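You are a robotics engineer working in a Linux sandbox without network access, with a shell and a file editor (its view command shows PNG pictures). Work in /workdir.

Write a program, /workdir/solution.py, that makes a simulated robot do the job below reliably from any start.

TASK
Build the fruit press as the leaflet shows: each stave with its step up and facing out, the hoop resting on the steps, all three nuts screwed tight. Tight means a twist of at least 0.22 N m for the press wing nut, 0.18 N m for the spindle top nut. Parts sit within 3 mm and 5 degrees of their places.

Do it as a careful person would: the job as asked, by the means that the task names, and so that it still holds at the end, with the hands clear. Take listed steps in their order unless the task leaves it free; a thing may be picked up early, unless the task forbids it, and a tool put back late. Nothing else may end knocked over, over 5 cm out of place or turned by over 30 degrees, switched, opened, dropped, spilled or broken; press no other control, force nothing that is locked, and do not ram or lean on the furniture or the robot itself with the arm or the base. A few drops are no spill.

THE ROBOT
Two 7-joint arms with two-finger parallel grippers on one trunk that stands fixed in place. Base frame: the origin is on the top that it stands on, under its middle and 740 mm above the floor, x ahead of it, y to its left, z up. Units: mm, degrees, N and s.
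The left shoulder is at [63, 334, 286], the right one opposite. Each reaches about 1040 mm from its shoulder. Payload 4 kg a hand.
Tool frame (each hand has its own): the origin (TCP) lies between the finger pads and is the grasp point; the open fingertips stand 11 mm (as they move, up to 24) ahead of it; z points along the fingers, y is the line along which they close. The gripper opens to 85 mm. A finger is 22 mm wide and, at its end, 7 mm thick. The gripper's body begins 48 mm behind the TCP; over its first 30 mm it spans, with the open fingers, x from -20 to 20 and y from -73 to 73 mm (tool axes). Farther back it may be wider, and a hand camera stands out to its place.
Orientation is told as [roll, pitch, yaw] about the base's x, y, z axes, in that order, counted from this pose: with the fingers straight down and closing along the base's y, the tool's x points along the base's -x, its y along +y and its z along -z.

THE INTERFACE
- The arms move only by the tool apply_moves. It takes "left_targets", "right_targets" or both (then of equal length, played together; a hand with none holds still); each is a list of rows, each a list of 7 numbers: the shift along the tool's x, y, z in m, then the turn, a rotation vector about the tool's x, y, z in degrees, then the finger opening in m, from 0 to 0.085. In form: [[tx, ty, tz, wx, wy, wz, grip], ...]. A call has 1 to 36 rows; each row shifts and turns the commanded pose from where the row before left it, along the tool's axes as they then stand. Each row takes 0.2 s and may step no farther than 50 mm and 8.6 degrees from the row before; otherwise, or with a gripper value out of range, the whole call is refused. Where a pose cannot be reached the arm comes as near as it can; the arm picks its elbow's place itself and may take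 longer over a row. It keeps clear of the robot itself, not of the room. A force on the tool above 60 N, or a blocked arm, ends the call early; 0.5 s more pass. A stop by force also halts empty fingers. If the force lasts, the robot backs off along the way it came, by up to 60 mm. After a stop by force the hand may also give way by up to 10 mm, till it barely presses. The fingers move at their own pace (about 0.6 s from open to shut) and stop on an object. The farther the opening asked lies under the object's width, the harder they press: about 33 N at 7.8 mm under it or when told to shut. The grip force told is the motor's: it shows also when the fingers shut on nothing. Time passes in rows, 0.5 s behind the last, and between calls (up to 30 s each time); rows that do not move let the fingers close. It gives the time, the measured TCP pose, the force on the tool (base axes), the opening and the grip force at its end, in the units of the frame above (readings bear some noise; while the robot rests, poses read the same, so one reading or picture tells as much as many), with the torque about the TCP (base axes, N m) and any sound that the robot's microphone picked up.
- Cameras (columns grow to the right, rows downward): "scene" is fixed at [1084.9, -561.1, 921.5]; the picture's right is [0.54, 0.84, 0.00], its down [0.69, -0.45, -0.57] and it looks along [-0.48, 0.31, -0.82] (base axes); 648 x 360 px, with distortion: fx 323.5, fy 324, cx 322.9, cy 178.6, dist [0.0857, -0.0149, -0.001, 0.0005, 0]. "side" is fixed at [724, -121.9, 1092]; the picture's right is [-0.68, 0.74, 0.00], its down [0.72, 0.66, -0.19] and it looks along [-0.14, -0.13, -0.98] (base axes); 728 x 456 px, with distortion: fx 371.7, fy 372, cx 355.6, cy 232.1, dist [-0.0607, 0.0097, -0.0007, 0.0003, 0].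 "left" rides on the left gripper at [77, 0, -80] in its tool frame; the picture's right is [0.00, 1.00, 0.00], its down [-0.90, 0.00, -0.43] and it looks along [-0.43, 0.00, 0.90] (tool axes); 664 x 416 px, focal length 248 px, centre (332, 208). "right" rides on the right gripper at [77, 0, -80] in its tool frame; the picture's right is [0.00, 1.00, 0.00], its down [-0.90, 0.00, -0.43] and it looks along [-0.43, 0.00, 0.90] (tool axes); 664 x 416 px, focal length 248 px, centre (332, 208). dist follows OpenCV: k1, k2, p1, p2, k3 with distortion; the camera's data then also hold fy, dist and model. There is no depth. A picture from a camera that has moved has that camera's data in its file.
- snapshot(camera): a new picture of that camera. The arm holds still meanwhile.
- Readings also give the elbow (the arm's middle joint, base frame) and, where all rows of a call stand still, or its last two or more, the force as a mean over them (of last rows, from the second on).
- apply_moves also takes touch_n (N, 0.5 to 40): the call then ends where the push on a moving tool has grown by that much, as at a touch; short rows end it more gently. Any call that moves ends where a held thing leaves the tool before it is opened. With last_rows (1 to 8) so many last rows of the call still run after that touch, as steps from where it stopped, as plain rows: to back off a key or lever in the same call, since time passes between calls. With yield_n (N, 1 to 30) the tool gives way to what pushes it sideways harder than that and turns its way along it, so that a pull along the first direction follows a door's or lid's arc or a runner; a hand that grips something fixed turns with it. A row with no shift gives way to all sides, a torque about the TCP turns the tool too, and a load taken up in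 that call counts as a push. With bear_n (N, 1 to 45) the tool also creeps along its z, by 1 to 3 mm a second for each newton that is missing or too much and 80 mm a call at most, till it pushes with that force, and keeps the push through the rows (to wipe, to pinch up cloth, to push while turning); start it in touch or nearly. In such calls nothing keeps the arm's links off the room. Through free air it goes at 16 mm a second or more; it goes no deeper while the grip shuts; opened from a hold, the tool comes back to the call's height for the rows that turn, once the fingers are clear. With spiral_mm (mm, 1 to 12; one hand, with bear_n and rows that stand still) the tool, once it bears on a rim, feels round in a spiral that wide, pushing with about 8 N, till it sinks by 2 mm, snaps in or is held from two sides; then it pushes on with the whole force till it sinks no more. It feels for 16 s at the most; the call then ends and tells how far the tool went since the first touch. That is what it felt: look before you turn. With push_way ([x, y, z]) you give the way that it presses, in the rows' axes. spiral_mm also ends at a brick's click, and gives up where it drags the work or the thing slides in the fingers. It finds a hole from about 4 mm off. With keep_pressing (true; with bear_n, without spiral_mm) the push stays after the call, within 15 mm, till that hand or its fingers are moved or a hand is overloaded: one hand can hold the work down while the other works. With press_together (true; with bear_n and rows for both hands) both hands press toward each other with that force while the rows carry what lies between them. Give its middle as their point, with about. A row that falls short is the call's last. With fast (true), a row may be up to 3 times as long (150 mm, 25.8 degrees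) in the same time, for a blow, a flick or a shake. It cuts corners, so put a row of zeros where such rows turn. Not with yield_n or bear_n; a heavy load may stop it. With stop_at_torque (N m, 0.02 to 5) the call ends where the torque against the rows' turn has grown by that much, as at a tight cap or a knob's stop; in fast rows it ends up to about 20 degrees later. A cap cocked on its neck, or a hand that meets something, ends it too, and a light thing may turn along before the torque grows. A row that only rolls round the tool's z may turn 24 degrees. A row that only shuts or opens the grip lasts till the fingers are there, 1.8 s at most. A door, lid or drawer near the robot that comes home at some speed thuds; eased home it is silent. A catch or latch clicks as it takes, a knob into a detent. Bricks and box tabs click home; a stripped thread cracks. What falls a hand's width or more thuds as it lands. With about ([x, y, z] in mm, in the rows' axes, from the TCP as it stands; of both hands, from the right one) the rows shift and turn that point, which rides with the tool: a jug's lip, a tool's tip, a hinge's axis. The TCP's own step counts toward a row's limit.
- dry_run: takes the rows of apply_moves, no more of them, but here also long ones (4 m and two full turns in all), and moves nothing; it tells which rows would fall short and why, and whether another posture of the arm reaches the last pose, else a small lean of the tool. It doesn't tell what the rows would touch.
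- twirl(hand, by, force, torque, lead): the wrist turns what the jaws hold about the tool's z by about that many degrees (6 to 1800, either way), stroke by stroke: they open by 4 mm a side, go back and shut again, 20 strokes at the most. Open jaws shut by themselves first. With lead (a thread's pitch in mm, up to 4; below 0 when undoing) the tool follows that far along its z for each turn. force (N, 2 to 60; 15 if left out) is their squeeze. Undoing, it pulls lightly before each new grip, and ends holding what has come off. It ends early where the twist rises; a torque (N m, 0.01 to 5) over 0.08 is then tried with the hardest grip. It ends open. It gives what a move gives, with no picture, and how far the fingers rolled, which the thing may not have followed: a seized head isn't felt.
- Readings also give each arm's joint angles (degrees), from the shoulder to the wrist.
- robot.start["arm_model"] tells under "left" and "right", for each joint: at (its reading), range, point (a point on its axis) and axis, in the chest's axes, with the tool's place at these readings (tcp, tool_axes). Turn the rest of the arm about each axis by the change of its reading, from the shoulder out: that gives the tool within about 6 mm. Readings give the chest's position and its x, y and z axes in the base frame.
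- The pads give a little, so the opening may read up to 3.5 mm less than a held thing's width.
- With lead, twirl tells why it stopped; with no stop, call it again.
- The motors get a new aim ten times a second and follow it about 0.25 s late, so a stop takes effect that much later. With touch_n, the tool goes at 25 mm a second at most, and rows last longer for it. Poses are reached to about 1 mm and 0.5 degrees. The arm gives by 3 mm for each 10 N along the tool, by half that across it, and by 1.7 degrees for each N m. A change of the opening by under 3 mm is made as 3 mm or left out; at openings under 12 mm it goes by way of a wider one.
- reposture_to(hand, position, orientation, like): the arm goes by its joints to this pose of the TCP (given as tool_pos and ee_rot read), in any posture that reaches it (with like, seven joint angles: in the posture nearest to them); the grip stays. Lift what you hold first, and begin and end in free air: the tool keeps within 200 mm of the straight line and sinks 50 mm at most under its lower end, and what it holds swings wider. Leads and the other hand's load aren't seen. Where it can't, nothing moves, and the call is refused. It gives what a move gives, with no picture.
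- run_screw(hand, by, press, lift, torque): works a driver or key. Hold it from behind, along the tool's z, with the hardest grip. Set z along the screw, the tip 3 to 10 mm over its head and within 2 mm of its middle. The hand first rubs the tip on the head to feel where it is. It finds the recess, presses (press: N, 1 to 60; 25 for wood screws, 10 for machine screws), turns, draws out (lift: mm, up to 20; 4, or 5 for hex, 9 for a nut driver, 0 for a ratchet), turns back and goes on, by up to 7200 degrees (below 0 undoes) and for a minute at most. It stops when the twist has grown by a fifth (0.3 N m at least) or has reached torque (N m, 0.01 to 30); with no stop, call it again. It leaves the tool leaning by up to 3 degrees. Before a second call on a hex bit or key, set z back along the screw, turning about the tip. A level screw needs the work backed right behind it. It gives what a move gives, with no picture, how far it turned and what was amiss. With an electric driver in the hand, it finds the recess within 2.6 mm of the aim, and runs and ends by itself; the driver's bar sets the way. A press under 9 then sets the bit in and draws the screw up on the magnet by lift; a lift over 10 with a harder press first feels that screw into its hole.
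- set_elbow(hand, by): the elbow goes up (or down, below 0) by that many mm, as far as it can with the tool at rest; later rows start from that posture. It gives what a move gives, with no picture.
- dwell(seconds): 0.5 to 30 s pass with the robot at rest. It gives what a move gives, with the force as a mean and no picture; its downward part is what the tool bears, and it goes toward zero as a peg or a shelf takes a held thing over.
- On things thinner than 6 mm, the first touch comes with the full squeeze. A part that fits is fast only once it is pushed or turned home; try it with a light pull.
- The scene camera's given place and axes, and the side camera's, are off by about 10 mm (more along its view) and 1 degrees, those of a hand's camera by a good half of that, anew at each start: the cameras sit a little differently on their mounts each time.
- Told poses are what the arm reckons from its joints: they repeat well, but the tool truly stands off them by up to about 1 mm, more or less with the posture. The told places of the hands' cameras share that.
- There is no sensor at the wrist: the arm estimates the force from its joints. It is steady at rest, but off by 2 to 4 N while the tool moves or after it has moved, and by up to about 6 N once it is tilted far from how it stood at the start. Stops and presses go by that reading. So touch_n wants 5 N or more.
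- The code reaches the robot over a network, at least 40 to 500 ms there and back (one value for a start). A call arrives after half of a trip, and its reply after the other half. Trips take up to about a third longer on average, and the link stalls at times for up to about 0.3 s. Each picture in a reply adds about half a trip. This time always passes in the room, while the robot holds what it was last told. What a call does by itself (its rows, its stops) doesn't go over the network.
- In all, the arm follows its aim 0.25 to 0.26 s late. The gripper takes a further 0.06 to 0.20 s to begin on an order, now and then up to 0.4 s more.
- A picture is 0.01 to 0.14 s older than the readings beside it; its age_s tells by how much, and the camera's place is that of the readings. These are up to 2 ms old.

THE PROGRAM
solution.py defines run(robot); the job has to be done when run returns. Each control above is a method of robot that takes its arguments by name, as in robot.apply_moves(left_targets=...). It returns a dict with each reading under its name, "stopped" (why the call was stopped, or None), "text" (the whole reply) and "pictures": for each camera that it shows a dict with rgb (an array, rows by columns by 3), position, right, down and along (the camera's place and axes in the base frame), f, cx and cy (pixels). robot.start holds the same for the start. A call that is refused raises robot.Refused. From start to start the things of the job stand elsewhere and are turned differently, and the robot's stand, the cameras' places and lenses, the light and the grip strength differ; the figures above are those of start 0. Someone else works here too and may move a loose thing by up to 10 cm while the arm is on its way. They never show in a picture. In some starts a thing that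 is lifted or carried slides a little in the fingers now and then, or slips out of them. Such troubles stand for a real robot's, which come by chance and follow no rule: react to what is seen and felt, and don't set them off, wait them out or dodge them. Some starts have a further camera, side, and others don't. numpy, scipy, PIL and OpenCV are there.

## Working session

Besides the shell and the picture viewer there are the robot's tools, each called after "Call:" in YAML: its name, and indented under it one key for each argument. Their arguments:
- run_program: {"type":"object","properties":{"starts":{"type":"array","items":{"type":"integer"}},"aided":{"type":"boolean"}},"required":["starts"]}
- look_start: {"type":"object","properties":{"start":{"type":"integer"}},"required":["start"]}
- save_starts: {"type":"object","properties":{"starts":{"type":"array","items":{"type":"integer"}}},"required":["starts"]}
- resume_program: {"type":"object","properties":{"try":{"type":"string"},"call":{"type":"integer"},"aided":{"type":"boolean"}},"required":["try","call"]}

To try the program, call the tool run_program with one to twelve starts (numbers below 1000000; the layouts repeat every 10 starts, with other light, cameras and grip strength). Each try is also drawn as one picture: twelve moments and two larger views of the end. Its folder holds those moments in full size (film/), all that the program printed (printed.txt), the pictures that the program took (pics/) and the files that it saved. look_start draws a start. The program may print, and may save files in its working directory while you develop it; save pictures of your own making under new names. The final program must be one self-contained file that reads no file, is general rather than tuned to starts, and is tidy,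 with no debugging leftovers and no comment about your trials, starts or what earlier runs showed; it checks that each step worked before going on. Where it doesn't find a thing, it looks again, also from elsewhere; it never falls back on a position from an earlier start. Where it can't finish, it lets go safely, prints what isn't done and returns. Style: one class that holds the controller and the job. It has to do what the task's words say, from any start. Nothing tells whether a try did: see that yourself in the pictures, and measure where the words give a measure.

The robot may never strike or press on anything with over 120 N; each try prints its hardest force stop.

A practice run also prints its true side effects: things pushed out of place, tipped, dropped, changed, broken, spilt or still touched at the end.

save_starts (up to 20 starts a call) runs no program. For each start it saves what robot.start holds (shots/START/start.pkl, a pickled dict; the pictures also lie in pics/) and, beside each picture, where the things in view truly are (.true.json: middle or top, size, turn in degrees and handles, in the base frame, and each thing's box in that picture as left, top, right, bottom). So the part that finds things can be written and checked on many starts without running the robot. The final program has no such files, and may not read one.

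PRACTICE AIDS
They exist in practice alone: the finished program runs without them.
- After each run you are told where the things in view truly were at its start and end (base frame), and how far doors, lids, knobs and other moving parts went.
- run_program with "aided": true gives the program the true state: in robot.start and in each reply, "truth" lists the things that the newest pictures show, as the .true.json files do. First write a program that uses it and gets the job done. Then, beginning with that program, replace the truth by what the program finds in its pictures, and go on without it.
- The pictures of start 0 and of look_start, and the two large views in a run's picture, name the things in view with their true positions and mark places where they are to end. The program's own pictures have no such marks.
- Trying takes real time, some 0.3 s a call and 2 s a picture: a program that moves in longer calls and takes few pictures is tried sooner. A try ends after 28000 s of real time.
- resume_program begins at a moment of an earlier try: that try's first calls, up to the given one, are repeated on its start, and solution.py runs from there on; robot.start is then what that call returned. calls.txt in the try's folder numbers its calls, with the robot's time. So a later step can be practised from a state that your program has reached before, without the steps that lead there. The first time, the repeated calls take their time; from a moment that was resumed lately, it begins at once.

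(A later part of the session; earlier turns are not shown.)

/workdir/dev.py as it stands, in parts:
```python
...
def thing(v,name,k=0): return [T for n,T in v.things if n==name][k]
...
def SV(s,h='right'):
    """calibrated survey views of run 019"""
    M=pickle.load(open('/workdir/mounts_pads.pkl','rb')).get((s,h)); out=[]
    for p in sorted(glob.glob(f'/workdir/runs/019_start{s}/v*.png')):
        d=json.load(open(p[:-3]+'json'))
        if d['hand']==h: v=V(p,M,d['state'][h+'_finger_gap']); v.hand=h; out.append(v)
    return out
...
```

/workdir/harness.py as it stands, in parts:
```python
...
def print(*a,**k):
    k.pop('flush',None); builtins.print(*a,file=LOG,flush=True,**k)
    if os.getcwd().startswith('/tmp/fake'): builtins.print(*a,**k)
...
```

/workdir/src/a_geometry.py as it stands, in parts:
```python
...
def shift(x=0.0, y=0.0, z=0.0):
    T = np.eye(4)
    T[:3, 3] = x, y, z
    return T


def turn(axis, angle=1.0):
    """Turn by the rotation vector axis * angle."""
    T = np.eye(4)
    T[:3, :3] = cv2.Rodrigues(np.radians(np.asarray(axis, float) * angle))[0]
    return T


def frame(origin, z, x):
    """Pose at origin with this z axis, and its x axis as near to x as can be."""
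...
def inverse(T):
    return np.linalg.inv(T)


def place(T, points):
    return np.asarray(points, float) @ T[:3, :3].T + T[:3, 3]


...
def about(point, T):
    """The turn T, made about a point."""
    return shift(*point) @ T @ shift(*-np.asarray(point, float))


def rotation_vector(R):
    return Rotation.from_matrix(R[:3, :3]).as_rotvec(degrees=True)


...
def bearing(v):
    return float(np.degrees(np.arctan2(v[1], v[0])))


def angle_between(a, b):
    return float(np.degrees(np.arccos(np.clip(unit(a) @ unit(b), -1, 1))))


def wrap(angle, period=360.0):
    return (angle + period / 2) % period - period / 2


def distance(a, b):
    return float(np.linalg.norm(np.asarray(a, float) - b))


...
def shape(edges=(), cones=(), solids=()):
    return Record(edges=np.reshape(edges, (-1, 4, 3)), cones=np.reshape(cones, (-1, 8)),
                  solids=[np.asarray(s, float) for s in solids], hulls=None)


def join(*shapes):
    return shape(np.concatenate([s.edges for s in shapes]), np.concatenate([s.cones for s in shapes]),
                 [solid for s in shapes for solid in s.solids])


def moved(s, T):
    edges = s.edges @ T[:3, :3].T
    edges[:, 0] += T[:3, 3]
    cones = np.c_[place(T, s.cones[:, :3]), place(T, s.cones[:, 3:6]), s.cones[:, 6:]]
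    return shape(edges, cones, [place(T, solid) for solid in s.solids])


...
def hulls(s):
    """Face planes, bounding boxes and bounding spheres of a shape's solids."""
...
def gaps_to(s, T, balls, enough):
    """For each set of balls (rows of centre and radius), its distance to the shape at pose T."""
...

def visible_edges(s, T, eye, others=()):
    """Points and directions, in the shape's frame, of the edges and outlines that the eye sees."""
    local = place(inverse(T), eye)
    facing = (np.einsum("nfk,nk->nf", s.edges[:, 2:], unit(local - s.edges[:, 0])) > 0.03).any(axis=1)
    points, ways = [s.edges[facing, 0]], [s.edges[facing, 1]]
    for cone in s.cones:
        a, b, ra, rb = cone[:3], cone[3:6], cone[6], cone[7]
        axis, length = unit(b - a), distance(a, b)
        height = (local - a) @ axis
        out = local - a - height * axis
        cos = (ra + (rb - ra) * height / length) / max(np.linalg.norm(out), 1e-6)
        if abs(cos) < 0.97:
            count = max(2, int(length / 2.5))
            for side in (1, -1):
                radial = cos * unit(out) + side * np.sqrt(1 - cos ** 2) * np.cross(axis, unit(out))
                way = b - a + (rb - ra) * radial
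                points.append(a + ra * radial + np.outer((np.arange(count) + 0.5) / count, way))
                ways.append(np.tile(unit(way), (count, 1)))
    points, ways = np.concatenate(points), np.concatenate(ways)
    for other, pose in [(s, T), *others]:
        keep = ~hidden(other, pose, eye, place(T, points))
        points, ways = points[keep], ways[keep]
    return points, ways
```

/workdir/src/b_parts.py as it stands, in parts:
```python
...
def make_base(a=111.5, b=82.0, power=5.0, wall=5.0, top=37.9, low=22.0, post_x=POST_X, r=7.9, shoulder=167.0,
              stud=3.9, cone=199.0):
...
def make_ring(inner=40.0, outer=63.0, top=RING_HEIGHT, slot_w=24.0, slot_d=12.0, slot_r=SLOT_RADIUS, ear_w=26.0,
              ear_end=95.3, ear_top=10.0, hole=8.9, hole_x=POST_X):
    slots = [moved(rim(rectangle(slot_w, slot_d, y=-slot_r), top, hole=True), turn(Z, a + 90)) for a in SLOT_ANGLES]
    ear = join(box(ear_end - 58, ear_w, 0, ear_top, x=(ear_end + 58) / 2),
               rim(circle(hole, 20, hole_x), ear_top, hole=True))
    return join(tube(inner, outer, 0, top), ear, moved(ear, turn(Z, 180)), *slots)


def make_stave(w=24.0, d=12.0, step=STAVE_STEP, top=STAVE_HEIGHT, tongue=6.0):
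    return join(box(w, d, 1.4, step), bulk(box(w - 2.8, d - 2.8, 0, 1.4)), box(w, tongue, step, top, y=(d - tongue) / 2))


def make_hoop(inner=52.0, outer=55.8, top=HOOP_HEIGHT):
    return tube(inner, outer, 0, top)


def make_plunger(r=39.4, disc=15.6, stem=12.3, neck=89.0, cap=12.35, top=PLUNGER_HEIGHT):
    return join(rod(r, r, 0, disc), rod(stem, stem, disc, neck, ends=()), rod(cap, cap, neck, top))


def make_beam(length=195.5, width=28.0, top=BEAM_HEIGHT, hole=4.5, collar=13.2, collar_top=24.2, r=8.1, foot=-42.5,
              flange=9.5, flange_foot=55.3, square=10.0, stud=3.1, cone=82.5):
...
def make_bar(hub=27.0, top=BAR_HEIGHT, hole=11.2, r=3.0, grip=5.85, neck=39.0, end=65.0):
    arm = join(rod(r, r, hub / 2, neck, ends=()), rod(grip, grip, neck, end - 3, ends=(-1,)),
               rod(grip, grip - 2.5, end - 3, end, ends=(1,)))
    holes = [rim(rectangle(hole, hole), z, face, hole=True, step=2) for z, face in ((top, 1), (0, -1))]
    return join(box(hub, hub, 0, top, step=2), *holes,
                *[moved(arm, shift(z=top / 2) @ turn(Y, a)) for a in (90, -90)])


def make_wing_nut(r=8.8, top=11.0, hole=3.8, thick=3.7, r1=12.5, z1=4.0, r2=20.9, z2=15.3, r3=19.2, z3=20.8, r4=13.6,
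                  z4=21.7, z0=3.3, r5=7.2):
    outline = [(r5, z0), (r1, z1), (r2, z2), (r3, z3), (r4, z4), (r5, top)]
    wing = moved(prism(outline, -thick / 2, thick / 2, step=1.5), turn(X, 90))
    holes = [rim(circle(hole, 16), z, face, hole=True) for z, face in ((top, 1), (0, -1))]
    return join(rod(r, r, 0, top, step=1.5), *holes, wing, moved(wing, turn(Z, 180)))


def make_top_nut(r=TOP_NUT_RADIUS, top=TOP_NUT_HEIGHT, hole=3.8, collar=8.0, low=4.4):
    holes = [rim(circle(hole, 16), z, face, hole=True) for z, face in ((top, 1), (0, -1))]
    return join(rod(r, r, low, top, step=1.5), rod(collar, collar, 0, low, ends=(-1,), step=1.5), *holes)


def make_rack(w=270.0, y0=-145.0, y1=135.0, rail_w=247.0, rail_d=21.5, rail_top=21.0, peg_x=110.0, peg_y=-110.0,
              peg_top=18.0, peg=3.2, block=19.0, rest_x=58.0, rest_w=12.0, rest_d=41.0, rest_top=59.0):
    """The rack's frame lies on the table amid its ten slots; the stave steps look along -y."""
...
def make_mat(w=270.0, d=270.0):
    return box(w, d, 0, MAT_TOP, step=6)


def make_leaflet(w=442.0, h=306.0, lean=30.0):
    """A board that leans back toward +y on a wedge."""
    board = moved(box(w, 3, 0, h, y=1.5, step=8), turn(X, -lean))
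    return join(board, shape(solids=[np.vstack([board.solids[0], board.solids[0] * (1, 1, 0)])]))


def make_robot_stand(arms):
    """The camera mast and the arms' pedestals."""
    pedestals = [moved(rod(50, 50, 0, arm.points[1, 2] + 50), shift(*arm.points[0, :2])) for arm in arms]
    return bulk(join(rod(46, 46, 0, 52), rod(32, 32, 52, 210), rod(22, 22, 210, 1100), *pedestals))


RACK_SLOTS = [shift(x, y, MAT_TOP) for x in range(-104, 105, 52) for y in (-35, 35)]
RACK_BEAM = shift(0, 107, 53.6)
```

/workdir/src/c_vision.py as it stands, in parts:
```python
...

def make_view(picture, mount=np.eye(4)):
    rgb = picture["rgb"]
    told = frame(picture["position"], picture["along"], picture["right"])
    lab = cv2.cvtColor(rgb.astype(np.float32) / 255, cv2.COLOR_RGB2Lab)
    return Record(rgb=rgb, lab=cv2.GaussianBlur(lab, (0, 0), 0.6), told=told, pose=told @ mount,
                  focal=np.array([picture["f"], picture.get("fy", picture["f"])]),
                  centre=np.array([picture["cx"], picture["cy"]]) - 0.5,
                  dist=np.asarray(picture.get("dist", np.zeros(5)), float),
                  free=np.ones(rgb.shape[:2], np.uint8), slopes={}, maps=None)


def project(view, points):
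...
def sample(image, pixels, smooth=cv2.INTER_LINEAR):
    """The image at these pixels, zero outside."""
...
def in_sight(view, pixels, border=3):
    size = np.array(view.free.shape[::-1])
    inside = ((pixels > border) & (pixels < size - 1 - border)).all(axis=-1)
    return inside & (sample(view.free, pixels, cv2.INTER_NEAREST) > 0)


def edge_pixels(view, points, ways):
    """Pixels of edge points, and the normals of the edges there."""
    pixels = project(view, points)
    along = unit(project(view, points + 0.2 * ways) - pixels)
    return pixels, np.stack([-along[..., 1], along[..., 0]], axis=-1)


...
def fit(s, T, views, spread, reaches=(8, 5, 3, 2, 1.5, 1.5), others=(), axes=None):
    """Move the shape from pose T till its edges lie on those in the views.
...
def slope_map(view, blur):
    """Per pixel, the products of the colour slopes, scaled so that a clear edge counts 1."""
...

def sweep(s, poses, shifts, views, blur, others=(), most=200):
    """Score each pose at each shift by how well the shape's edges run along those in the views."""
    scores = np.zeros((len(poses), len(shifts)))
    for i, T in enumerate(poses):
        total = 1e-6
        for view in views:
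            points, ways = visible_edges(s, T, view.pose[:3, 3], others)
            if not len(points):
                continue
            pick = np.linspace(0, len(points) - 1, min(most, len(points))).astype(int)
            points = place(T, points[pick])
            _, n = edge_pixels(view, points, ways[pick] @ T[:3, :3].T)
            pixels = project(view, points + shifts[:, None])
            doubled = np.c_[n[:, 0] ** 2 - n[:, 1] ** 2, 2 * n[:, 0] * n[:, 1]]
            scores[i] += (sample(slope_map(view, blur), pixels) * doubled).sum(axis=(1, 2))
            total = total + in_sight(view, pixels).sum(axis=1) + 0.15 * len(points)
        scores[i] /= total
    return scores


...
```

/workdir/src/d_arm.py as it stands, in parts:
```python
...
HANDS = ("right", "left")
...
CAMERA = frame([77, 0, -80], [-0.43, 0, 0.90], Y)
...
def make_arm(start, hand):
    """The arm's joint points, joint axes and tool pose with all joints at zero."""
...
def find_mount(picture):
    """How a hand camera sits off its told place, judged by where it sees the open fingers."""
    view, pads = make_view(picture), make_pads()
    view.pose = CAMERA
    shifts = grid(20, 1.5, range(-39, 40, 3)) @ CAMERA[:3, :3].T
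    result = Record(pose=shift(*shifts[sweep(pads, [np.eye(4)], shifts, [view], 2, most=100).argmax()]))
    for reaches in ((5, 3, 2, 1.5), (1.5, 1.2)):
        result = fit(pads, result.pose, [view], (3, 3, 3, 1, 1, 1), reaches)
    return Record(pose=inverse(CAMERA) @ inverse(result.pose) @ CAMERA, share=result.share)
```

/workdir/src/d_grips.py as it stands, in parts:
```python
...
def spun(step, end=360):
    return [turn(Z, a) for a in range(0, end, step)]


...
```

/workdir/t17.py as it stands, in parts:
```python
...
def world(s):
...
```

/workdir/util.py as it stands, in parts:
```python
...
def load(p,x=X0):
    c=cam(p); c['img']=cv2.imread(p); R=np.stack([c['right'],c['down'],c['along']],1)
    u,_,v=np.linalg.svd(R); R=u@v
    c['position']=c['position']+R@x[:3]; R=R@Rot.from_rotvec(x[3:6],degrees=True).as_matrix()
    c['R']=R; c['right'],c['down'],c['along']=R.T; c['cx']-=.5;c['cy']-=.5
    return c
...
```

View /workdir/v/a.png

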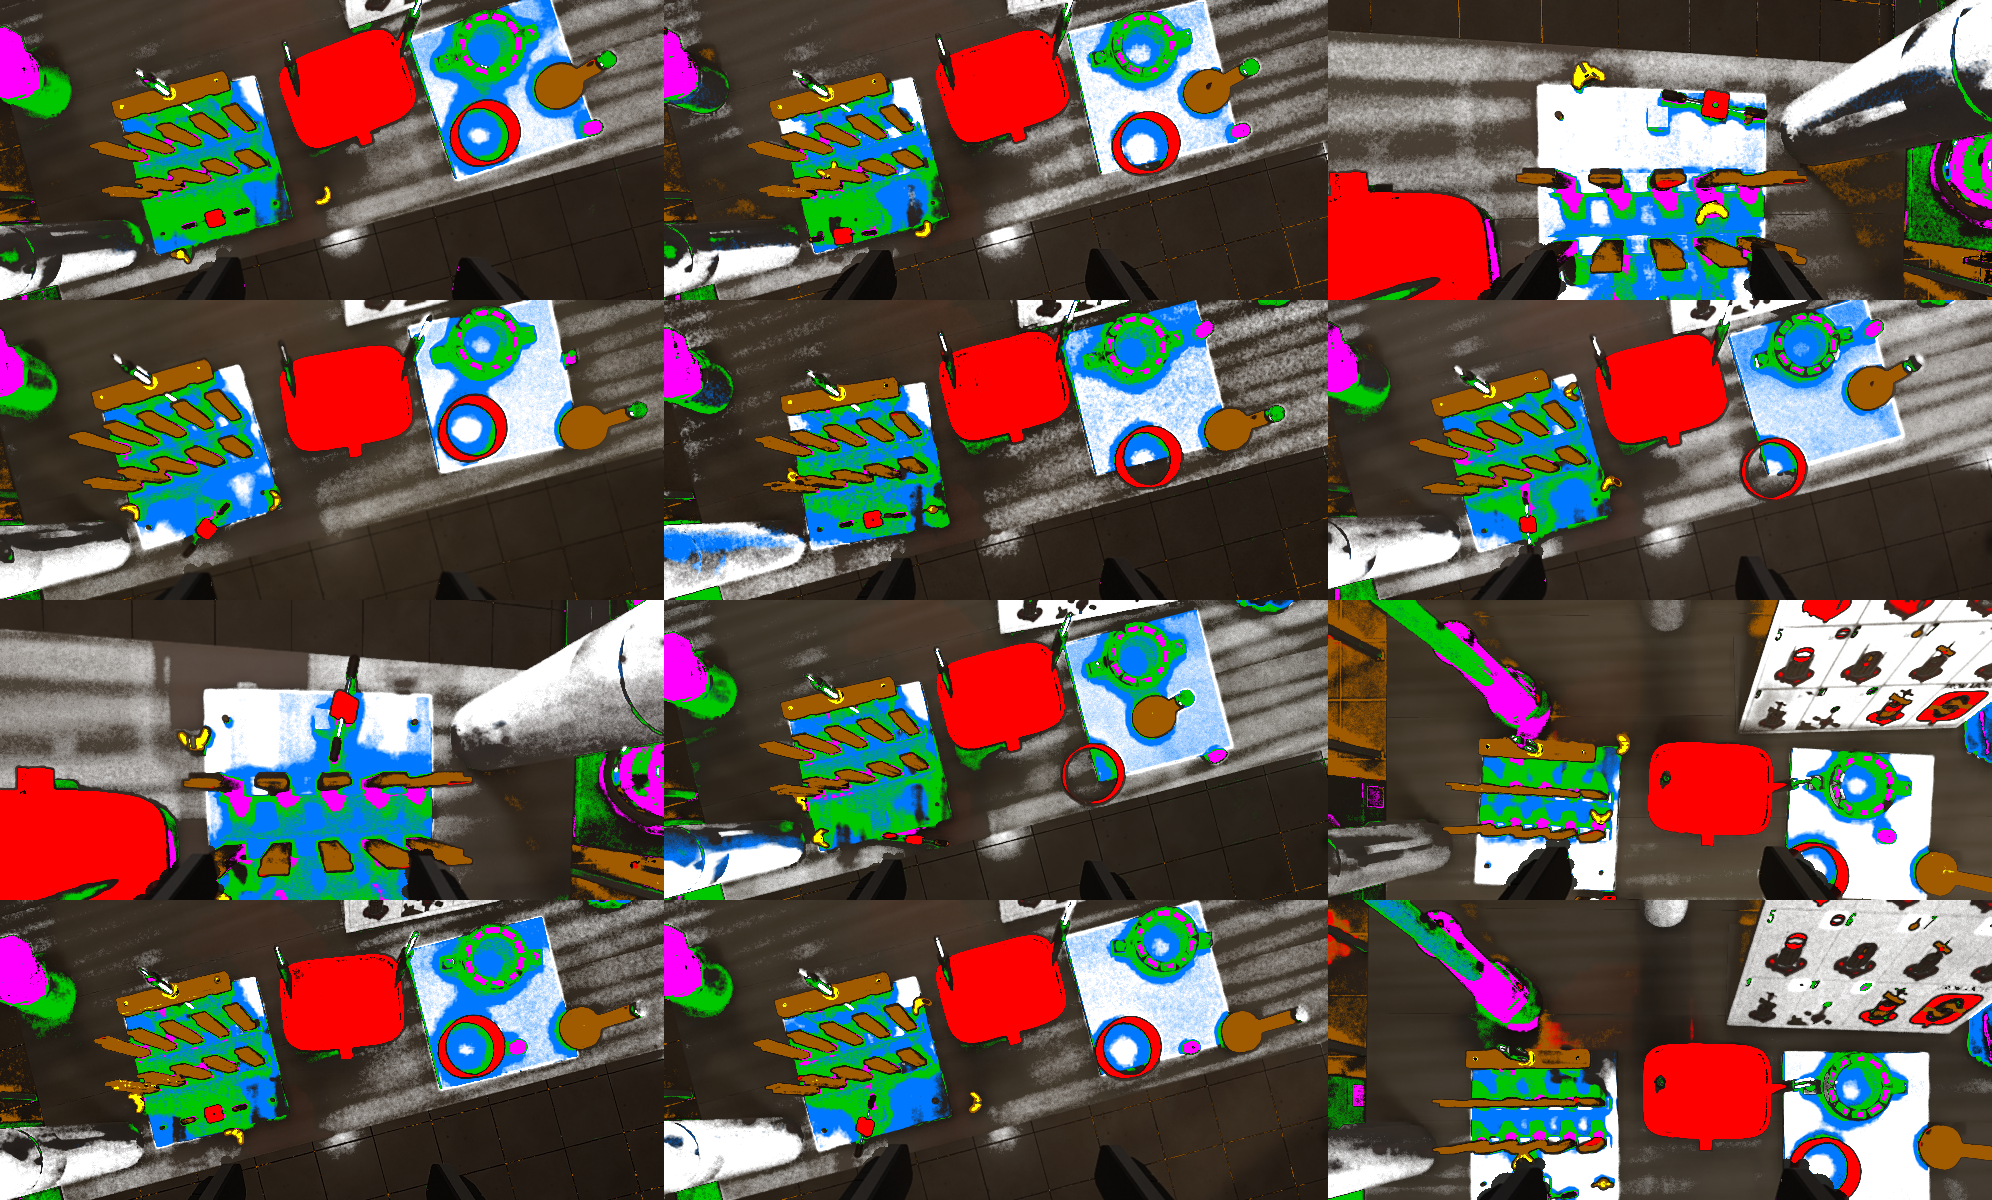

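```bash
cd /workdir && cp -r src src_old1 && python - <<'EOF'
s=open('src/a_geometry.py').read()
s=s.replace('''def visible_edges(s, T, eye, others=()):
    """Points and directions, in the shape's frame, of the edges and outlines that the eye sees."""''','''def visible_edges(s, T, eye, others=(), most=1500):
    """Points and directions, in the shape's frame, of the edges and outlines that the eye sees."""''')
s=s.replace('''    points, ways = np.concatenate(points), np.concatenate(ways)
    for other, pose in [(s, T), *others]:''','''    points, ways = np.concatenate(points), np.concatenate(ways)
    some = np.linspace(0, len(points) - 1, min(most, len(points))).astype(int)
    points, ways = points[some], ways[some]
    for other, pose in [(s, T), *others]:''')
open('src/a_geometry.py','w').write(s)

s=open('src/c_vision.py').read()
a=s.index('def sweep('); 
s=s[:a]+'''def in_the_way(others, views, centre, radius):
    """Those of the shapes and poses that may hide a ball from these views."""
    sight = np.concatenate([np.linspace((*centre, radius), (*view.pose[:3, 3], 0), 30) for view in views])
    return [(s, T) for s, T in others if gaps_to(s, T, sight[None], 8)[0] < 8]


def sweep(s, poses, shifts, views, blur, others=()):
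    """Score each pose at each shift by how well the shape's edges run along those in the views."""
    scores = np.zeros((len(poses), len(shifts)))
    for i, T in enumerate(poses):
        total = 1e-6
        for view in views:
            points, ways = visible_edges(s, T, view.pose[:3, 3], others, most=130)
            points = place(T, points)
            _, n = edge_pixels(view, points, ways @ T[:3, :3].T)
            pixels = project(view, points + shifts[:, None])
            doubled = np.c_[n[:, 0] ** 2 - n[:, 1] ** 2, 2 * n[:, 0] * n[:, 1]]
            scores[i] += (sample(slope_map(view, blur), pixels) * doubled).sum(axis=(1, 2))
            total = total + in_sight(view, pixels).sum(axis=1) + 20
        scores[i] /= total
    return scores


def search(s, poses, shifts, views, blur, spread, others=(), keep=6, axes=np.eye(4)):
    """Fits from the best of these poses and shifts, the best first."""
    middle, size = (hulls(s).low + hulls(s).high) / 2, distance(hulls(s).low, hulls(s).high) / 2
    others = in_the_way(others, views, place(poses[0], middle), size + np.abs(shifts).max())
    scores = sweep(s, poses, shifts, views, blur, others)
    results = []
    for i in np.argsort(-scores.max(axis=1))[:keep]:
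        T = shift(*shifts[scores[i].argmax()]) @ poses[i]
        pivot = frame(place(T, middle), axes[:3, 2], axes[:3, 0])
        results.append(fit(s, T, views, spread, (2.5 * blur, 1.7 * blur, 3, 2, 1.5), others, pivot))
    return sorted(results, key=lambda result: -result.share)


def grid(radius, step, heights=(0,)):
    ticks = np.arange(-(radius // step), radius // step + 1) * step
    return np.array([p for p in product(ticks, ticks, heights) if np.hypot(*p[:2]) <= radius], float)


# A colour is told by the limits of log(red / green), log(green / blue) and log(brightness),
# each less that of the table top in the same camera.
COLOURS = {
    "red": ((0.3, 3), (-0.5, 0.25), (-3, 1)),
    "oak": ((0.07, 0.45), (0.16, 0.55), (-1.7, 0.3)),
    "brass": ((-0.3, 0.45), (0.52, 4), (-2, 1)),
    "blue": ((-0.5, -0.1), (-0.45, -0.1), (-1.2, 0.3)),
    "iron": ((-0.24, 0), (-0.28, -0.03), (-2.5, -0.45)),
    "black": ((-0.6, 0.05), (-0.6, 0.05), (-5, -0.75)),
    "white": ((-0.25, -0.06), (-0.25, -0.06), (-0.3, 1))}


def shades(rgb):
    return np.log(rgb + np.float32(4)) @ np.array([(1, 0, 1 / 3), (-1, 1, 1 / 3), (0, -1, 1 / 3)], np.float32)


def table_shade(views):
    """The shade of the table top, which is most of what is bright in front of the robot."""
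    pixels = [project(view, grid(330, 15) + 330 * X) for view in views]
    seen = np.concatenate([shades(sample(view.rgb, p))[in_sight(view, p)] for view, p in zip(views, pixels)])
    return np.median(seen[seen[:, 2] > np.median(seen[:, 2]) - 0.15], axis=0)


def colour_map(view, colour):
    """For each pixel, from 0 to 1, whether it has this colour."""
    low, high = np.array(COLOURS[colour], np.float32).T
    shade = shades(cv2.GaussianBlur(view.rgb, (0, 0), 0.7)) - view.table
    return np.clip(np.minimum(shade - low, high - shade).min(axis=2) / 0.06 + 0.5, 0, 1)


def uncovered(view, solids):
    """The view's free pixels, less those that these solids cover."""
    free = view.free.copy()
    for solid in solids:
        pixels = project(view, solid)
        pixels = pixels[pixels[:, 0] > -1e4]
        if len(pixels) > 2:
            cv2.fillConvexPoly(free, cv2.convexHull(np.int32(np.round(pixels))), 0)
    return cv2.erode(free, np.ones((3, 3)))


def sightings(thing, views, centre, radius, heights, known):
    """Points where the views agree on the thing's colour and no known thing accounts for it, the best first."""
    step = max(thing.girth / 5, radius / 130)
    ticks = np.arange(-radius, radius + step, step)
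    plane = np.dstack(np.meshgrid(centre[0] + ticks, centre[1] + ticks, 0))
    width = 2 * round(thing.girth / step) + 1
    disc = cv2.GaussianBlur(np.pad(cv2.getStructuringElement(cv2.MORPH_ELLIPSE, (width, width)), 2) * 1.0, (0, 0), 1)
    colours = [colour_map(view, thing.colour) for view in views]
    solids = [(place(t.pose, solid), t.colour == thing.colour) for t in known for solid in t.shape.solids]
    layers = []
    for z in heights:
        covers = [solid if alike else np.maximum(solid, (-1e4, -1e4, z)) for solid, alike in solids
                  if alike or solid[:, 2].max() > z + 3]
        sums = np.zeros((*plane.shape[:2], 3))
        for view, colour in zip(views, colours):
            free = uncovered(view, covers)
            seen = sample(np.dstack([colour * free, free]), project(view, plane + z * Z))
            seen = cv2.filter2D(seen, -1, disc / disc.sum(), borderType=cv2.BORDER_CONSTANT)
            sums += np.dstack([seen, np.sqrt(np.maximum(seen[..., 0] * seen[..., 1], 0))])
        layers.append((sums[..., 2] / (sums[..., 1] + 0.3)) ** 2)
    merit, best = np.max(layers, axis=0), np.argmax(layers, axis=0)
    peaks = np.argwhere((merit == ndimage.maximum_filter(merit, width)) & (merit > max(0.03, 0.2 * merit.max())))
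    return [plane[i, j] + heights[best[i, j]] * Z for i, j in sorted(peaks, key=lambda peak: -merit[tuple(peak)])]


def match(thing, point, attitudes, views, others):
    """The best fit of the thing with the middle of its colour near the point."""
    views = [view for view in views if in_sight(view, project(view, point + grid(thing.girth, thing.girth))).any()]
    if not views:
        return Record(pose=None, share=0.0, count=0)
    pixel = np.median([distance(view.pose[:3, 3], point) / view.focal[0] for view in views])
    doubt = 0.4 * thing.girth + 4 * pixel + 3
    blur = int(np.clip(round(max(doubt / 7, thing.radius / 20) / pixel), 2, 4))
    step = 1.6 * blur * pixel
    poses = [shift(*point) @ R @ shift(*-thing.middle) for R in attitudes]
    if thing.flat:
        return search(thing.shape, [shift(z=-T[2, 3]) @ T for T in poses], grid(doubt, step), views, blur,
                      (9, 9, 0, 0, 0, 4), others)[0]
    heights = np.arange(-1, 2) * max(1.5 * step, 5)
    return search(thing.shape, poses, grid(doubt, step, heights), views, blur, (4, 4, 4, 8, 8, 8), others)[0]
'''
s=s.replace('''def make_view(picture, mount=np.eye(4)):''','''def make_view(picture, mount=np.eye(4), table=None):''').replace("slopes={}, maps=None)","slopes={}, table=table)")
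open('src/c_vision.py','w').write(s)
s=open('src/d_arm.py').read()
s=s.replace("[view], 2, most=100)","[view], 2)")
open('src/d_arm.py','w').write(s)
EOF
cat > t19.py <<'EOF'
from t17 import *
import sys
def thing_(name,s,colour,middle,girth,rests,flat=False):
    return Record(name=name,shape=s,colour=colour,middle=np.array(middle,float),girth=girth,rests=rests,flat=flat,pose=None,radius=np.linalg.norm(np.concatenate(s.solids)[:, :2], axis=1).max())
full=join(make_rack(),moved(make_beam(),RACK_BEAM),*[moved(make_stave(),T) for T in RACK_SLOTS])
def mk():
  return [thing_('base',make_base(),'red',(0,0,30),90,spun(10),True),thing_('rack',full,'oak',(0,25,60),120,spun(8),True),
        thing_('mat',make_mat(),'blue',(0,0,8),135,spun(6,90),True),thing_('leaflet',make_leaflet(),'white',(0,76,132),150,spun(6),True),
        thing_('ring',make_ring(),'iron',(0,0,12),62,spun(9,180)),thing_('hoop',make_hoop(),'red',(0,0,13),60,spun(360)),thing_('plunger',make_plunger(),'oak',(0,0,15),39,spun(360)),
        thing_('bar',make_bar(),'red',(0,0,6),15,[R@turn(X,a) for R in spun(10,180) for a in (0,90)]),
        thing_('top nut',make_top_nut(),'black',(0,0,10),13,[np.eye(4),turn(X,180)]+[R@turn(X,90) for R in spun(20)]),
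        thing_('nut1',make_wing_nut(),'brass',(0,0,10),16,[R@turn(X,90) for R in spun(20)]+spun(20,180)),thing_('nut2',make_wing_nut(),'brass',(0,0,10),16,[R@turn(X,90) for R in spun(20)]+spun(20,180))]
if __name__=='__main__':
  res={}
  for s in map(int,sys.argv[1:]):
    vs=SV(s); vs=[vs[i] for i in (0,1,2,3,4,6)]; t=table_shade(vs); w=world(s)
    for v in vs: v.table=t
    st=pickle.load(open(f'shots/{s%10}/start.pkl','rb')); known=[Record(name='stand',shape=make_robot_stand([make_arm(st,h) for h in HANDS]),pose=np.eye(4),colour=None)]
    for th in mk():
        t0=time.time()
        c,r=((500,0),700) if th.name=='base' else (known[1].pose[:2,3],600)
        ps=sightings(th,vs,c,r,[th.middle[2]+(0 if th.flat else 6)],known); t1=time.time()
        rs=[match(th,p,th.rests,vs,[(k.shape,k.pose) for k in known]) for p in ps[:3]]
        if not rs: print(s,th.name,'NONE'); continue
        i=int(np.argmax([r.share for r in rs])); th.pose=rs[i].pose; known.append(th)
        if th.name=='rack': known.append(Record(name='rk',shape=make_rack(),pose=th.pose,colour='blue'))
        e=''
        if th.name in w: e=f'ERR {(th.pose-w[th.name])[:3,3].round(1)} {wrap(bearing(th.pose[:3,0])-bearing(w[th.name][:3,0])):.1f}'
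        print(s,th.name,len(ps),i,[round(r.share,2) for r in rs],'off',(ps[i]-place(th.pose,th.middle)).round(0),th.pose[:3,3].round(0),round(bearing(th.pose[:3,0])),'tilt',round(angle_between(th.pose[:3,2],Z)),e,f'{t1-t0:.1f}+{time.time()-t1:.1f}s',flush=True)
    pickle.dump({k.name:k.pose for k in known},open(f'/tmp/found{s}.pkl','wb'))
EOF
export OMP_NUM_THREADS=1 OPENBLAS_NUM_THREADS=1; (python t19.py 20 22 > /tmp/a.txt 2>&1 & python t19.py 26 24 > /tmp/b.txt 2>&1; wait); cat /tmp/a.txt /tmp/b.txt
```

```text
20 base 1 0 [0.6] off [-2. -4.  0.] [ 558. -174.    0.] 5 tilt 0 ERR [-0.3  1.8  0. ] 0.0 0.1+1.7s
20 rack 5 2 [0.1, 0.11, 0.48] off [-20.  25.   0.] [ 265. -224.    0.] 0 tilt 0 ERR [0.4 1.1 0. ] -0.1 0.1+7.9s
20 mat 2 0 [0.56, 0.24] off [-20.  -4.   0.] [ 842. -230.    0.] 3 tilt 0  0.1+0.4s
20 leaflet 3 0 [0.61, 0.21, 0.54] off [16. 59.  0.] [817. -38.   0.] 4 tilt 0  0.1+1.9s
20 ring 2 0 [0.67, 0.15] off [-3. -4. -2.] [ 829. -162.    8.] 3 tilt 0 ERR [ 0.7  1.2 -0.1] -0.0 0.2+2.6s
20 hoop 4 0 [0.51, 0.13, 0.14] off [ 9. -3. -2.] [ 776. -315.    8.] 0 tilt 3 ERR [ 0.4  1.2 -0.4] -3.0 0.3+0.3s
20 plunger 11 0 [0.62, 0.18, 0.13] off [ 0.  0. -2.] [ 932. -267.    8.] 0 tilt 0 ERR [ 0.5  1.3 -0.2] -3.0 0.2+0.1s
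20 bar 4 2 [0.16, 0.19, 0.2] off [10. 17. -3.] [270. 392.  15.] 13 tilt 93 ERR [  4.9 727.3  -3.1] 12.8 0.2+1.4s
20 top nut 30 1 [0.39, 0.6, 0.28] off [-3.  3.  2.] [ 975. -357.    5.] 1 tilt 24  0.2+1.1s
20 nut1 2 0 [0.64, 0.44] off [1. 4. 8.] [ 476. -356.    8.] -137 tilt 90  0.2+1.2s
20 nut2 1 0 [0.44] off [ 7.  5. 11.] [ 178. -374.    8.] -37 tilt 109  0.2+0.8s
22 base 1 0 [0.45] off [ 8. -7.  0.] [ 566. -189.    0.] -5 tilt 0 ERR [1.7 1.4 0. ] -0.1 0.1+1.9s
22 rack 6 1 [0.11, 0.37, 0.07] off [-8. 14.  0.] [ 263. -204.    0.] 2 tilt 0 ERR [2.  1.6 0. ] -0.1 0.1+6.4s
22 mat 1 0 [0.46] off [-17.   7.   0.] [ 846. -229.    0.] -2 tilt 0  0.1+0.3s
22 leaflet 3 0 [0.49, 0.23, 0.47] off [38. 53.  0.] [828. -48.   0.] 0 tilt 0  0.1+2.0s
22 ring 3 0 [0.43, 0.14, 0.09] off [ 5.  4. -1.] [ 841. -149.    7.] 141 tilt 1 ERR [ 3.8  1.2 -1.3] 143.3 0.2+3.0s
22 hoop 2 0 [0.46, 0.12] off [ 7. -1.  1.] [ 774. -297.    5.] 0 tilt 1 ERR [ 3.3  1.2 -2.6] 2.0 0.1+0.2s
22 plunger 6 0 [0.55, 0.07, 0.09] off [-6.  1.  2.] [ 978. -346.    4.] 0 tilt 1 ERR [ 6.   0.3 -4. ] 5.0 0.2+0.1s
22 bar 1 0 [0.54] off [-4. -2.  0.] [ 260. -348.    6.] 36 tilt 1 ERR [ 2.3  1.7 -2. ] 0.1 0.2+0.9s
22 top nut 23 2 [0.37, 0.29, 0.45] off [-0. 19.  1.] [-13.  31.  17.] 166 tilt 97  0.2+1.4s
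22 nut1 2 0 [0.53, 0.49] off [4. 3. 2.] [ 144. -274.   13.] -50 tilt 87  0.2+1.2s
22 nut2 1 0 [0.49] off [0. 3. 4.] [ 404. -333.   12.] -103 tilt 90  0.2+0.5s
26 base 1 0 [0.53] off [ 7. -3.  0.] [369. 131.   0.] 42 tilt 0 ERR [-0.  -0.4  0. ] 0.1 0.1+1.3s
26 rack 4 2 [0.12, 0.09, 0.52] off [-35.  11.   0.] [ 181. -114.    0.] 41 tilt 0 ERR [1.4 1.3 0. ] 0.4 0.1+6.3s
26 mat 2 0 [0.49, 0.22] off [9. 2. 0.] [624. 285.   0.] 41 tilt 0  0.3+0.4s
26 leaflet 2 0 [0.6, 0.19] off [-61. -33.   0.] [485. 412.   0.] 46 tilt 0  0.1+2.6s
26 ring 2 1 [0.15, 0.71] off [-2. -1. -1.] [564. 338.   7.] 41 tilt 0 ERR [ 0.4  0.3 -1. ] 0.4 0.2+2.7s
26 hoop 3 0 [0.57, 0.38, 0.33] off [ 5.  9. -1.] [616. 158.   7.] 0 tilt 1 ERR [-0.1  0.1 -1.2] 136.0 0.2+0.1s
26 plunger 5 1 [0.18, 0.46, 0.19] off [-7. -9. 15.] [790. 328.  -9.] 0 tilt 0 ERR [ 1.6  2.5 -8.1] -126.0 0.2+0.1s
26 bar 3 0 [0.59, 0.54, 0.45] off [-1.  2. -2.] [ 380. -147.   14.] 42 tilt 91 ERR [-3.9  3.9 14. ] 0.0 0.2+1.3s
26 top nut 31 0 [0.54, 0.33, 0.29] off [-1.  3. -0.] [665. 304.   6.] 0 tilt 2  0.2+0.8s
26 nut1 3 1 [0.42, 0.62, 0.6] off [-2. -2. -0.] [267. -54.  17.] -139 tilt 92  0.2+1.4s
26 nut2 2 1 [0.42, 0.6] off [ 2. -4.  8.] [199.  88.   9.] -44 tilt 92  0.2+0.5s
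24 base 1 0 [0.49] off [4. 8. 0.] [ 552. -168.    0.] 0 tilt 0 ERR [1.5 1.1 0. ] -0.1 0.1+1.8s
24 rack 7 1 [0.1, 0.43, 0.12] off [-29.   8.   0.] [ 269. -225.    0.] 1 tilt 0 ERR [0.4 0.6 0. ] -0.6 0.1+6.3s
24 mat 1 0 [0.56] off [-5. -0.  0.] [ 848. -228.    0.] 2 tilt 0  0.1+0.3s
24 leaflet 2 0 [0.53, 0.18] off [-3. 25.  0.] [825. -60.   0.] 1 tilt 0  0.1+1.8s
24 ring 3 0 [0.65, 0.19, 0.14] off [ 9.  1. -3.] [ 835. -149.    9.] 2 tilt 0 ERR [ 1.9 -0.4  0.5] -0.1 0.1+2.6s
24 hoop 4 0 [0.53, 0.11, 0.12] off [11.  0.  2.] [ 721. -360.    4.] 0 tilt 6 ERR [ 3.3 -0.   6.3] 106.9 0.1+0.3s
24 plunger 8 0 [0.62, 0.18, 0.16] off [-2.  3. -2.] [ 937. -256.    8.] 0 tilt 0 ERR [ 1.7 -0.4  0.1] -2.0 0.2+0.1s
24 bar 3 0 [0.51, 0.21, 0.22] off [-2. -0. -3.] [ 248. -347.    9.] 79 tilt 12 ERR [-1.   1.7  6.3] -179.3 0.2+1.4s
24 top nut 27 0 [0.49, 0.34, 0.35] off [-0. -0. -1.] [ 972. -149.    7.] 0 tilt 3  0.2+0.9s
24 nut1 2 1 [0.51, 0.54] off [-2. -1. -1.] [ 378. -126.   17.] 90 tilt 94  0.2+1.3s
24 nut2 1 0 [0.51] off [-4.  8.  7.] [ 416. -300.    7.] 5 tilt 81  0.2+0.6s
```

```bash
cd /workdir && cat > t20.py <<'EOF'
from t19 import *
ref=pickle.load(open('mounts_true.pkl','rb')); P=pickle.load(open('mounts_pads.pkl','rb'))
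for s in range(20,30):
    vs=SV(s); vs=[vs[i] for i in (0,1,2,3,4,6)]; w=world(s); M=P[s,'right']; t0=time.time()
    things=[[make_base(),shift(2,1)@w['base']],[full,shift(2,1)@w['rack']]]
    print(s,(np.r_[M[:3,3],rotation_vector(M)]-ref[s,'right']))
    for k in range(3):
        for t in things: t[1]=fit(t[0],t[1],vs,(3,3,0,0,0,1),(3,2,1.5)).pose
        scene=join(*[moved(*t) for t in things]); rs=[]
        for v in vs:
            pads=v.told@inverse(CAMERA)@shift(z=-7)
            r=fit(scene,np.eye(4),[v],(0,0,0,.3,.3,.3),(3,2,1.5),axes=pads); rs.append(np.r_[rotation_vector(inverse(pads)@r.pose@pads),r.share*r.count])
        rs=np.array(rs); e=np.average(rs[:,:3],axis=0,weights=rs[:,3])
        M=inverse(CAMERA)@about((0,0,-7),turn(-e))@CAMERA@M
        for v in vs: v.pose=v.told@M
        print('   ',(np.r_[M[:3,3],rotation_vector(M)]-ref[s,'right']),(things[0][1]-w['base'])[:2,3],round(time.time()-t0,1))
EOF
export OMP_NUM_THREADS=1 OPENBLAS_NUM_THREADS=1; python t20.py
```

```text
20 [-0.11 -0.06  0.26  0.1  -0.01  0.01]
    [-0.12 -0.2   0.32  0.01  0.    0.  ] [-0.28  1.8 ] 0.7
    [-0.15 -0.24  0.34 -0.02  0.01 -0.02] [-0.5   1.55] 1.3
    [-0.16 -0.25  0.34 -0.03  0.02 -0.03] [-0.57  1.5 ] 1.9
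21 [ 0.14  0.02 -0.43  0.1  -0.07  0.11]
    [ 0.09 -0.13 -0.38  0.   -0.03  0.11] [0.87 0.9 ] 0.6
    [ 0.08 -0.19 -0.36 -0.03 -0.03  0.12] [0.73 0.57] 1.3
    [ 0.09 -0.21 -0.35 -0.04 -0.03  0.13] [0.69 0.45] 1.9
22 [ 0.83  1.02 -0.11  0.27 -0.16  0.06]
    [ 0.81  0.85 -0.02  0.15 -0.15  0.06] [1.7 1.3] 0.6
    [ 0.77  0.81 -0.    0.12 -0.13  0.03] [1.39 1.06] 1.1
    [ 0.74  0.8   0.    0.11 -0.13 -0.  ] [1.32 1.09] 1.7
23 [ 0.46  2.1  -0.59  0.46 -0.07  0.11]
    [ 0.56  1.87 -0.5   0.32 -0.12  0.16] [2.33 1.84] 0.6
    [ 0.63  1.78 -0.47  0.27 -0.14  0.19] [1.96 1.83] 1.2
    [ 0.66  1.75 -0.46  0.26 -0.15  0.21] [1.84 1.83] 1.8
24 [ 0.9   0.69  0.04  0.24 -0.15  0.15]
    [ 0.89  0.5   0.11  0.12 -0.15  0.14] [1.52 1.06] 0.6
    [ 0.9   0.43  0.15  0.07 -0.16  0.14] [1.09 0.8 ] 1.1
    [ 0.88  0.41  0.15  0.06 -0.16  0.12] [0.91 0.71] 1.7
25 [ 0.19  0.04 -0.95  0.08  0.02 -0.17]
    [ 0.24 -0.13 -0.89 -0.02  0.01 -0.14] [1.26 1.02] 0.6
    [ 0.24 -0.19 -0.86 -0.05  0.01 -0.13] [0.77 0.84] 1.2
    [ 0.24 -0.2  -0.86 -0.06  0.01 -0.13] [0.64 0.77] 1.7
26 [-0.29 -0.08 -0.11  0.1   0.04  0.01]
    [-0.18 -0.26 -0.05 -0.   -0.    0.07] [-0.01 -0.37] 0.6
    [-0.15 -0.28 -0.04 -0.02 -0.02  0.08] [-0.32 -0.33] 1.1
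    [-0.14 -0.29 -0.04 -0.02 -0.03  0.09] [-0.32 -0.3 ] 1.7
27 [ 0.12  0.8  -0.98  0.17 -0.04  0.06]
    [ 0.12  0.66 -0.92  0.09 -0.04  0.08] [1.85 1.96] 0.6
    [ 0.13  0.63 -0.91  0.07 -0.04  0.08] [1.64 1.75] 1.1
    [ 0.14  0.62 -0.9   0.07 -0.04  0.09] [1.59 1.67] 1.7
28 [ 0.06 -0.07  0.18  0.14 -0.06  0.03]
    [ 0.   -0.26  0.25  0.03 -0.03  0.02] [0.74 2.23] 0.6
    [-0.02 -0.34  0.27 -0.02 -0.02  0.02] [0.47 1.91] 1.2
    [-0.03 -0.37  0.28 -0.04 -0.01  0.01] [0.4  1.78] 1.9
29 [-0.07 -0.29  0.36  0.03 -0.01  0.01]
    [-0.01 -0.37  0.4  -0.04 -0.04  0.05] [0.75 0.14] 0.6
    [ 0.   -0.38  0.41 -0.04 -0.04  0.06] [0.64 0.16] 1.1
    [ 0.01 -0.38  0.41 -0.05 -0.05  0.06] [0.63 0.18] 1.7
```

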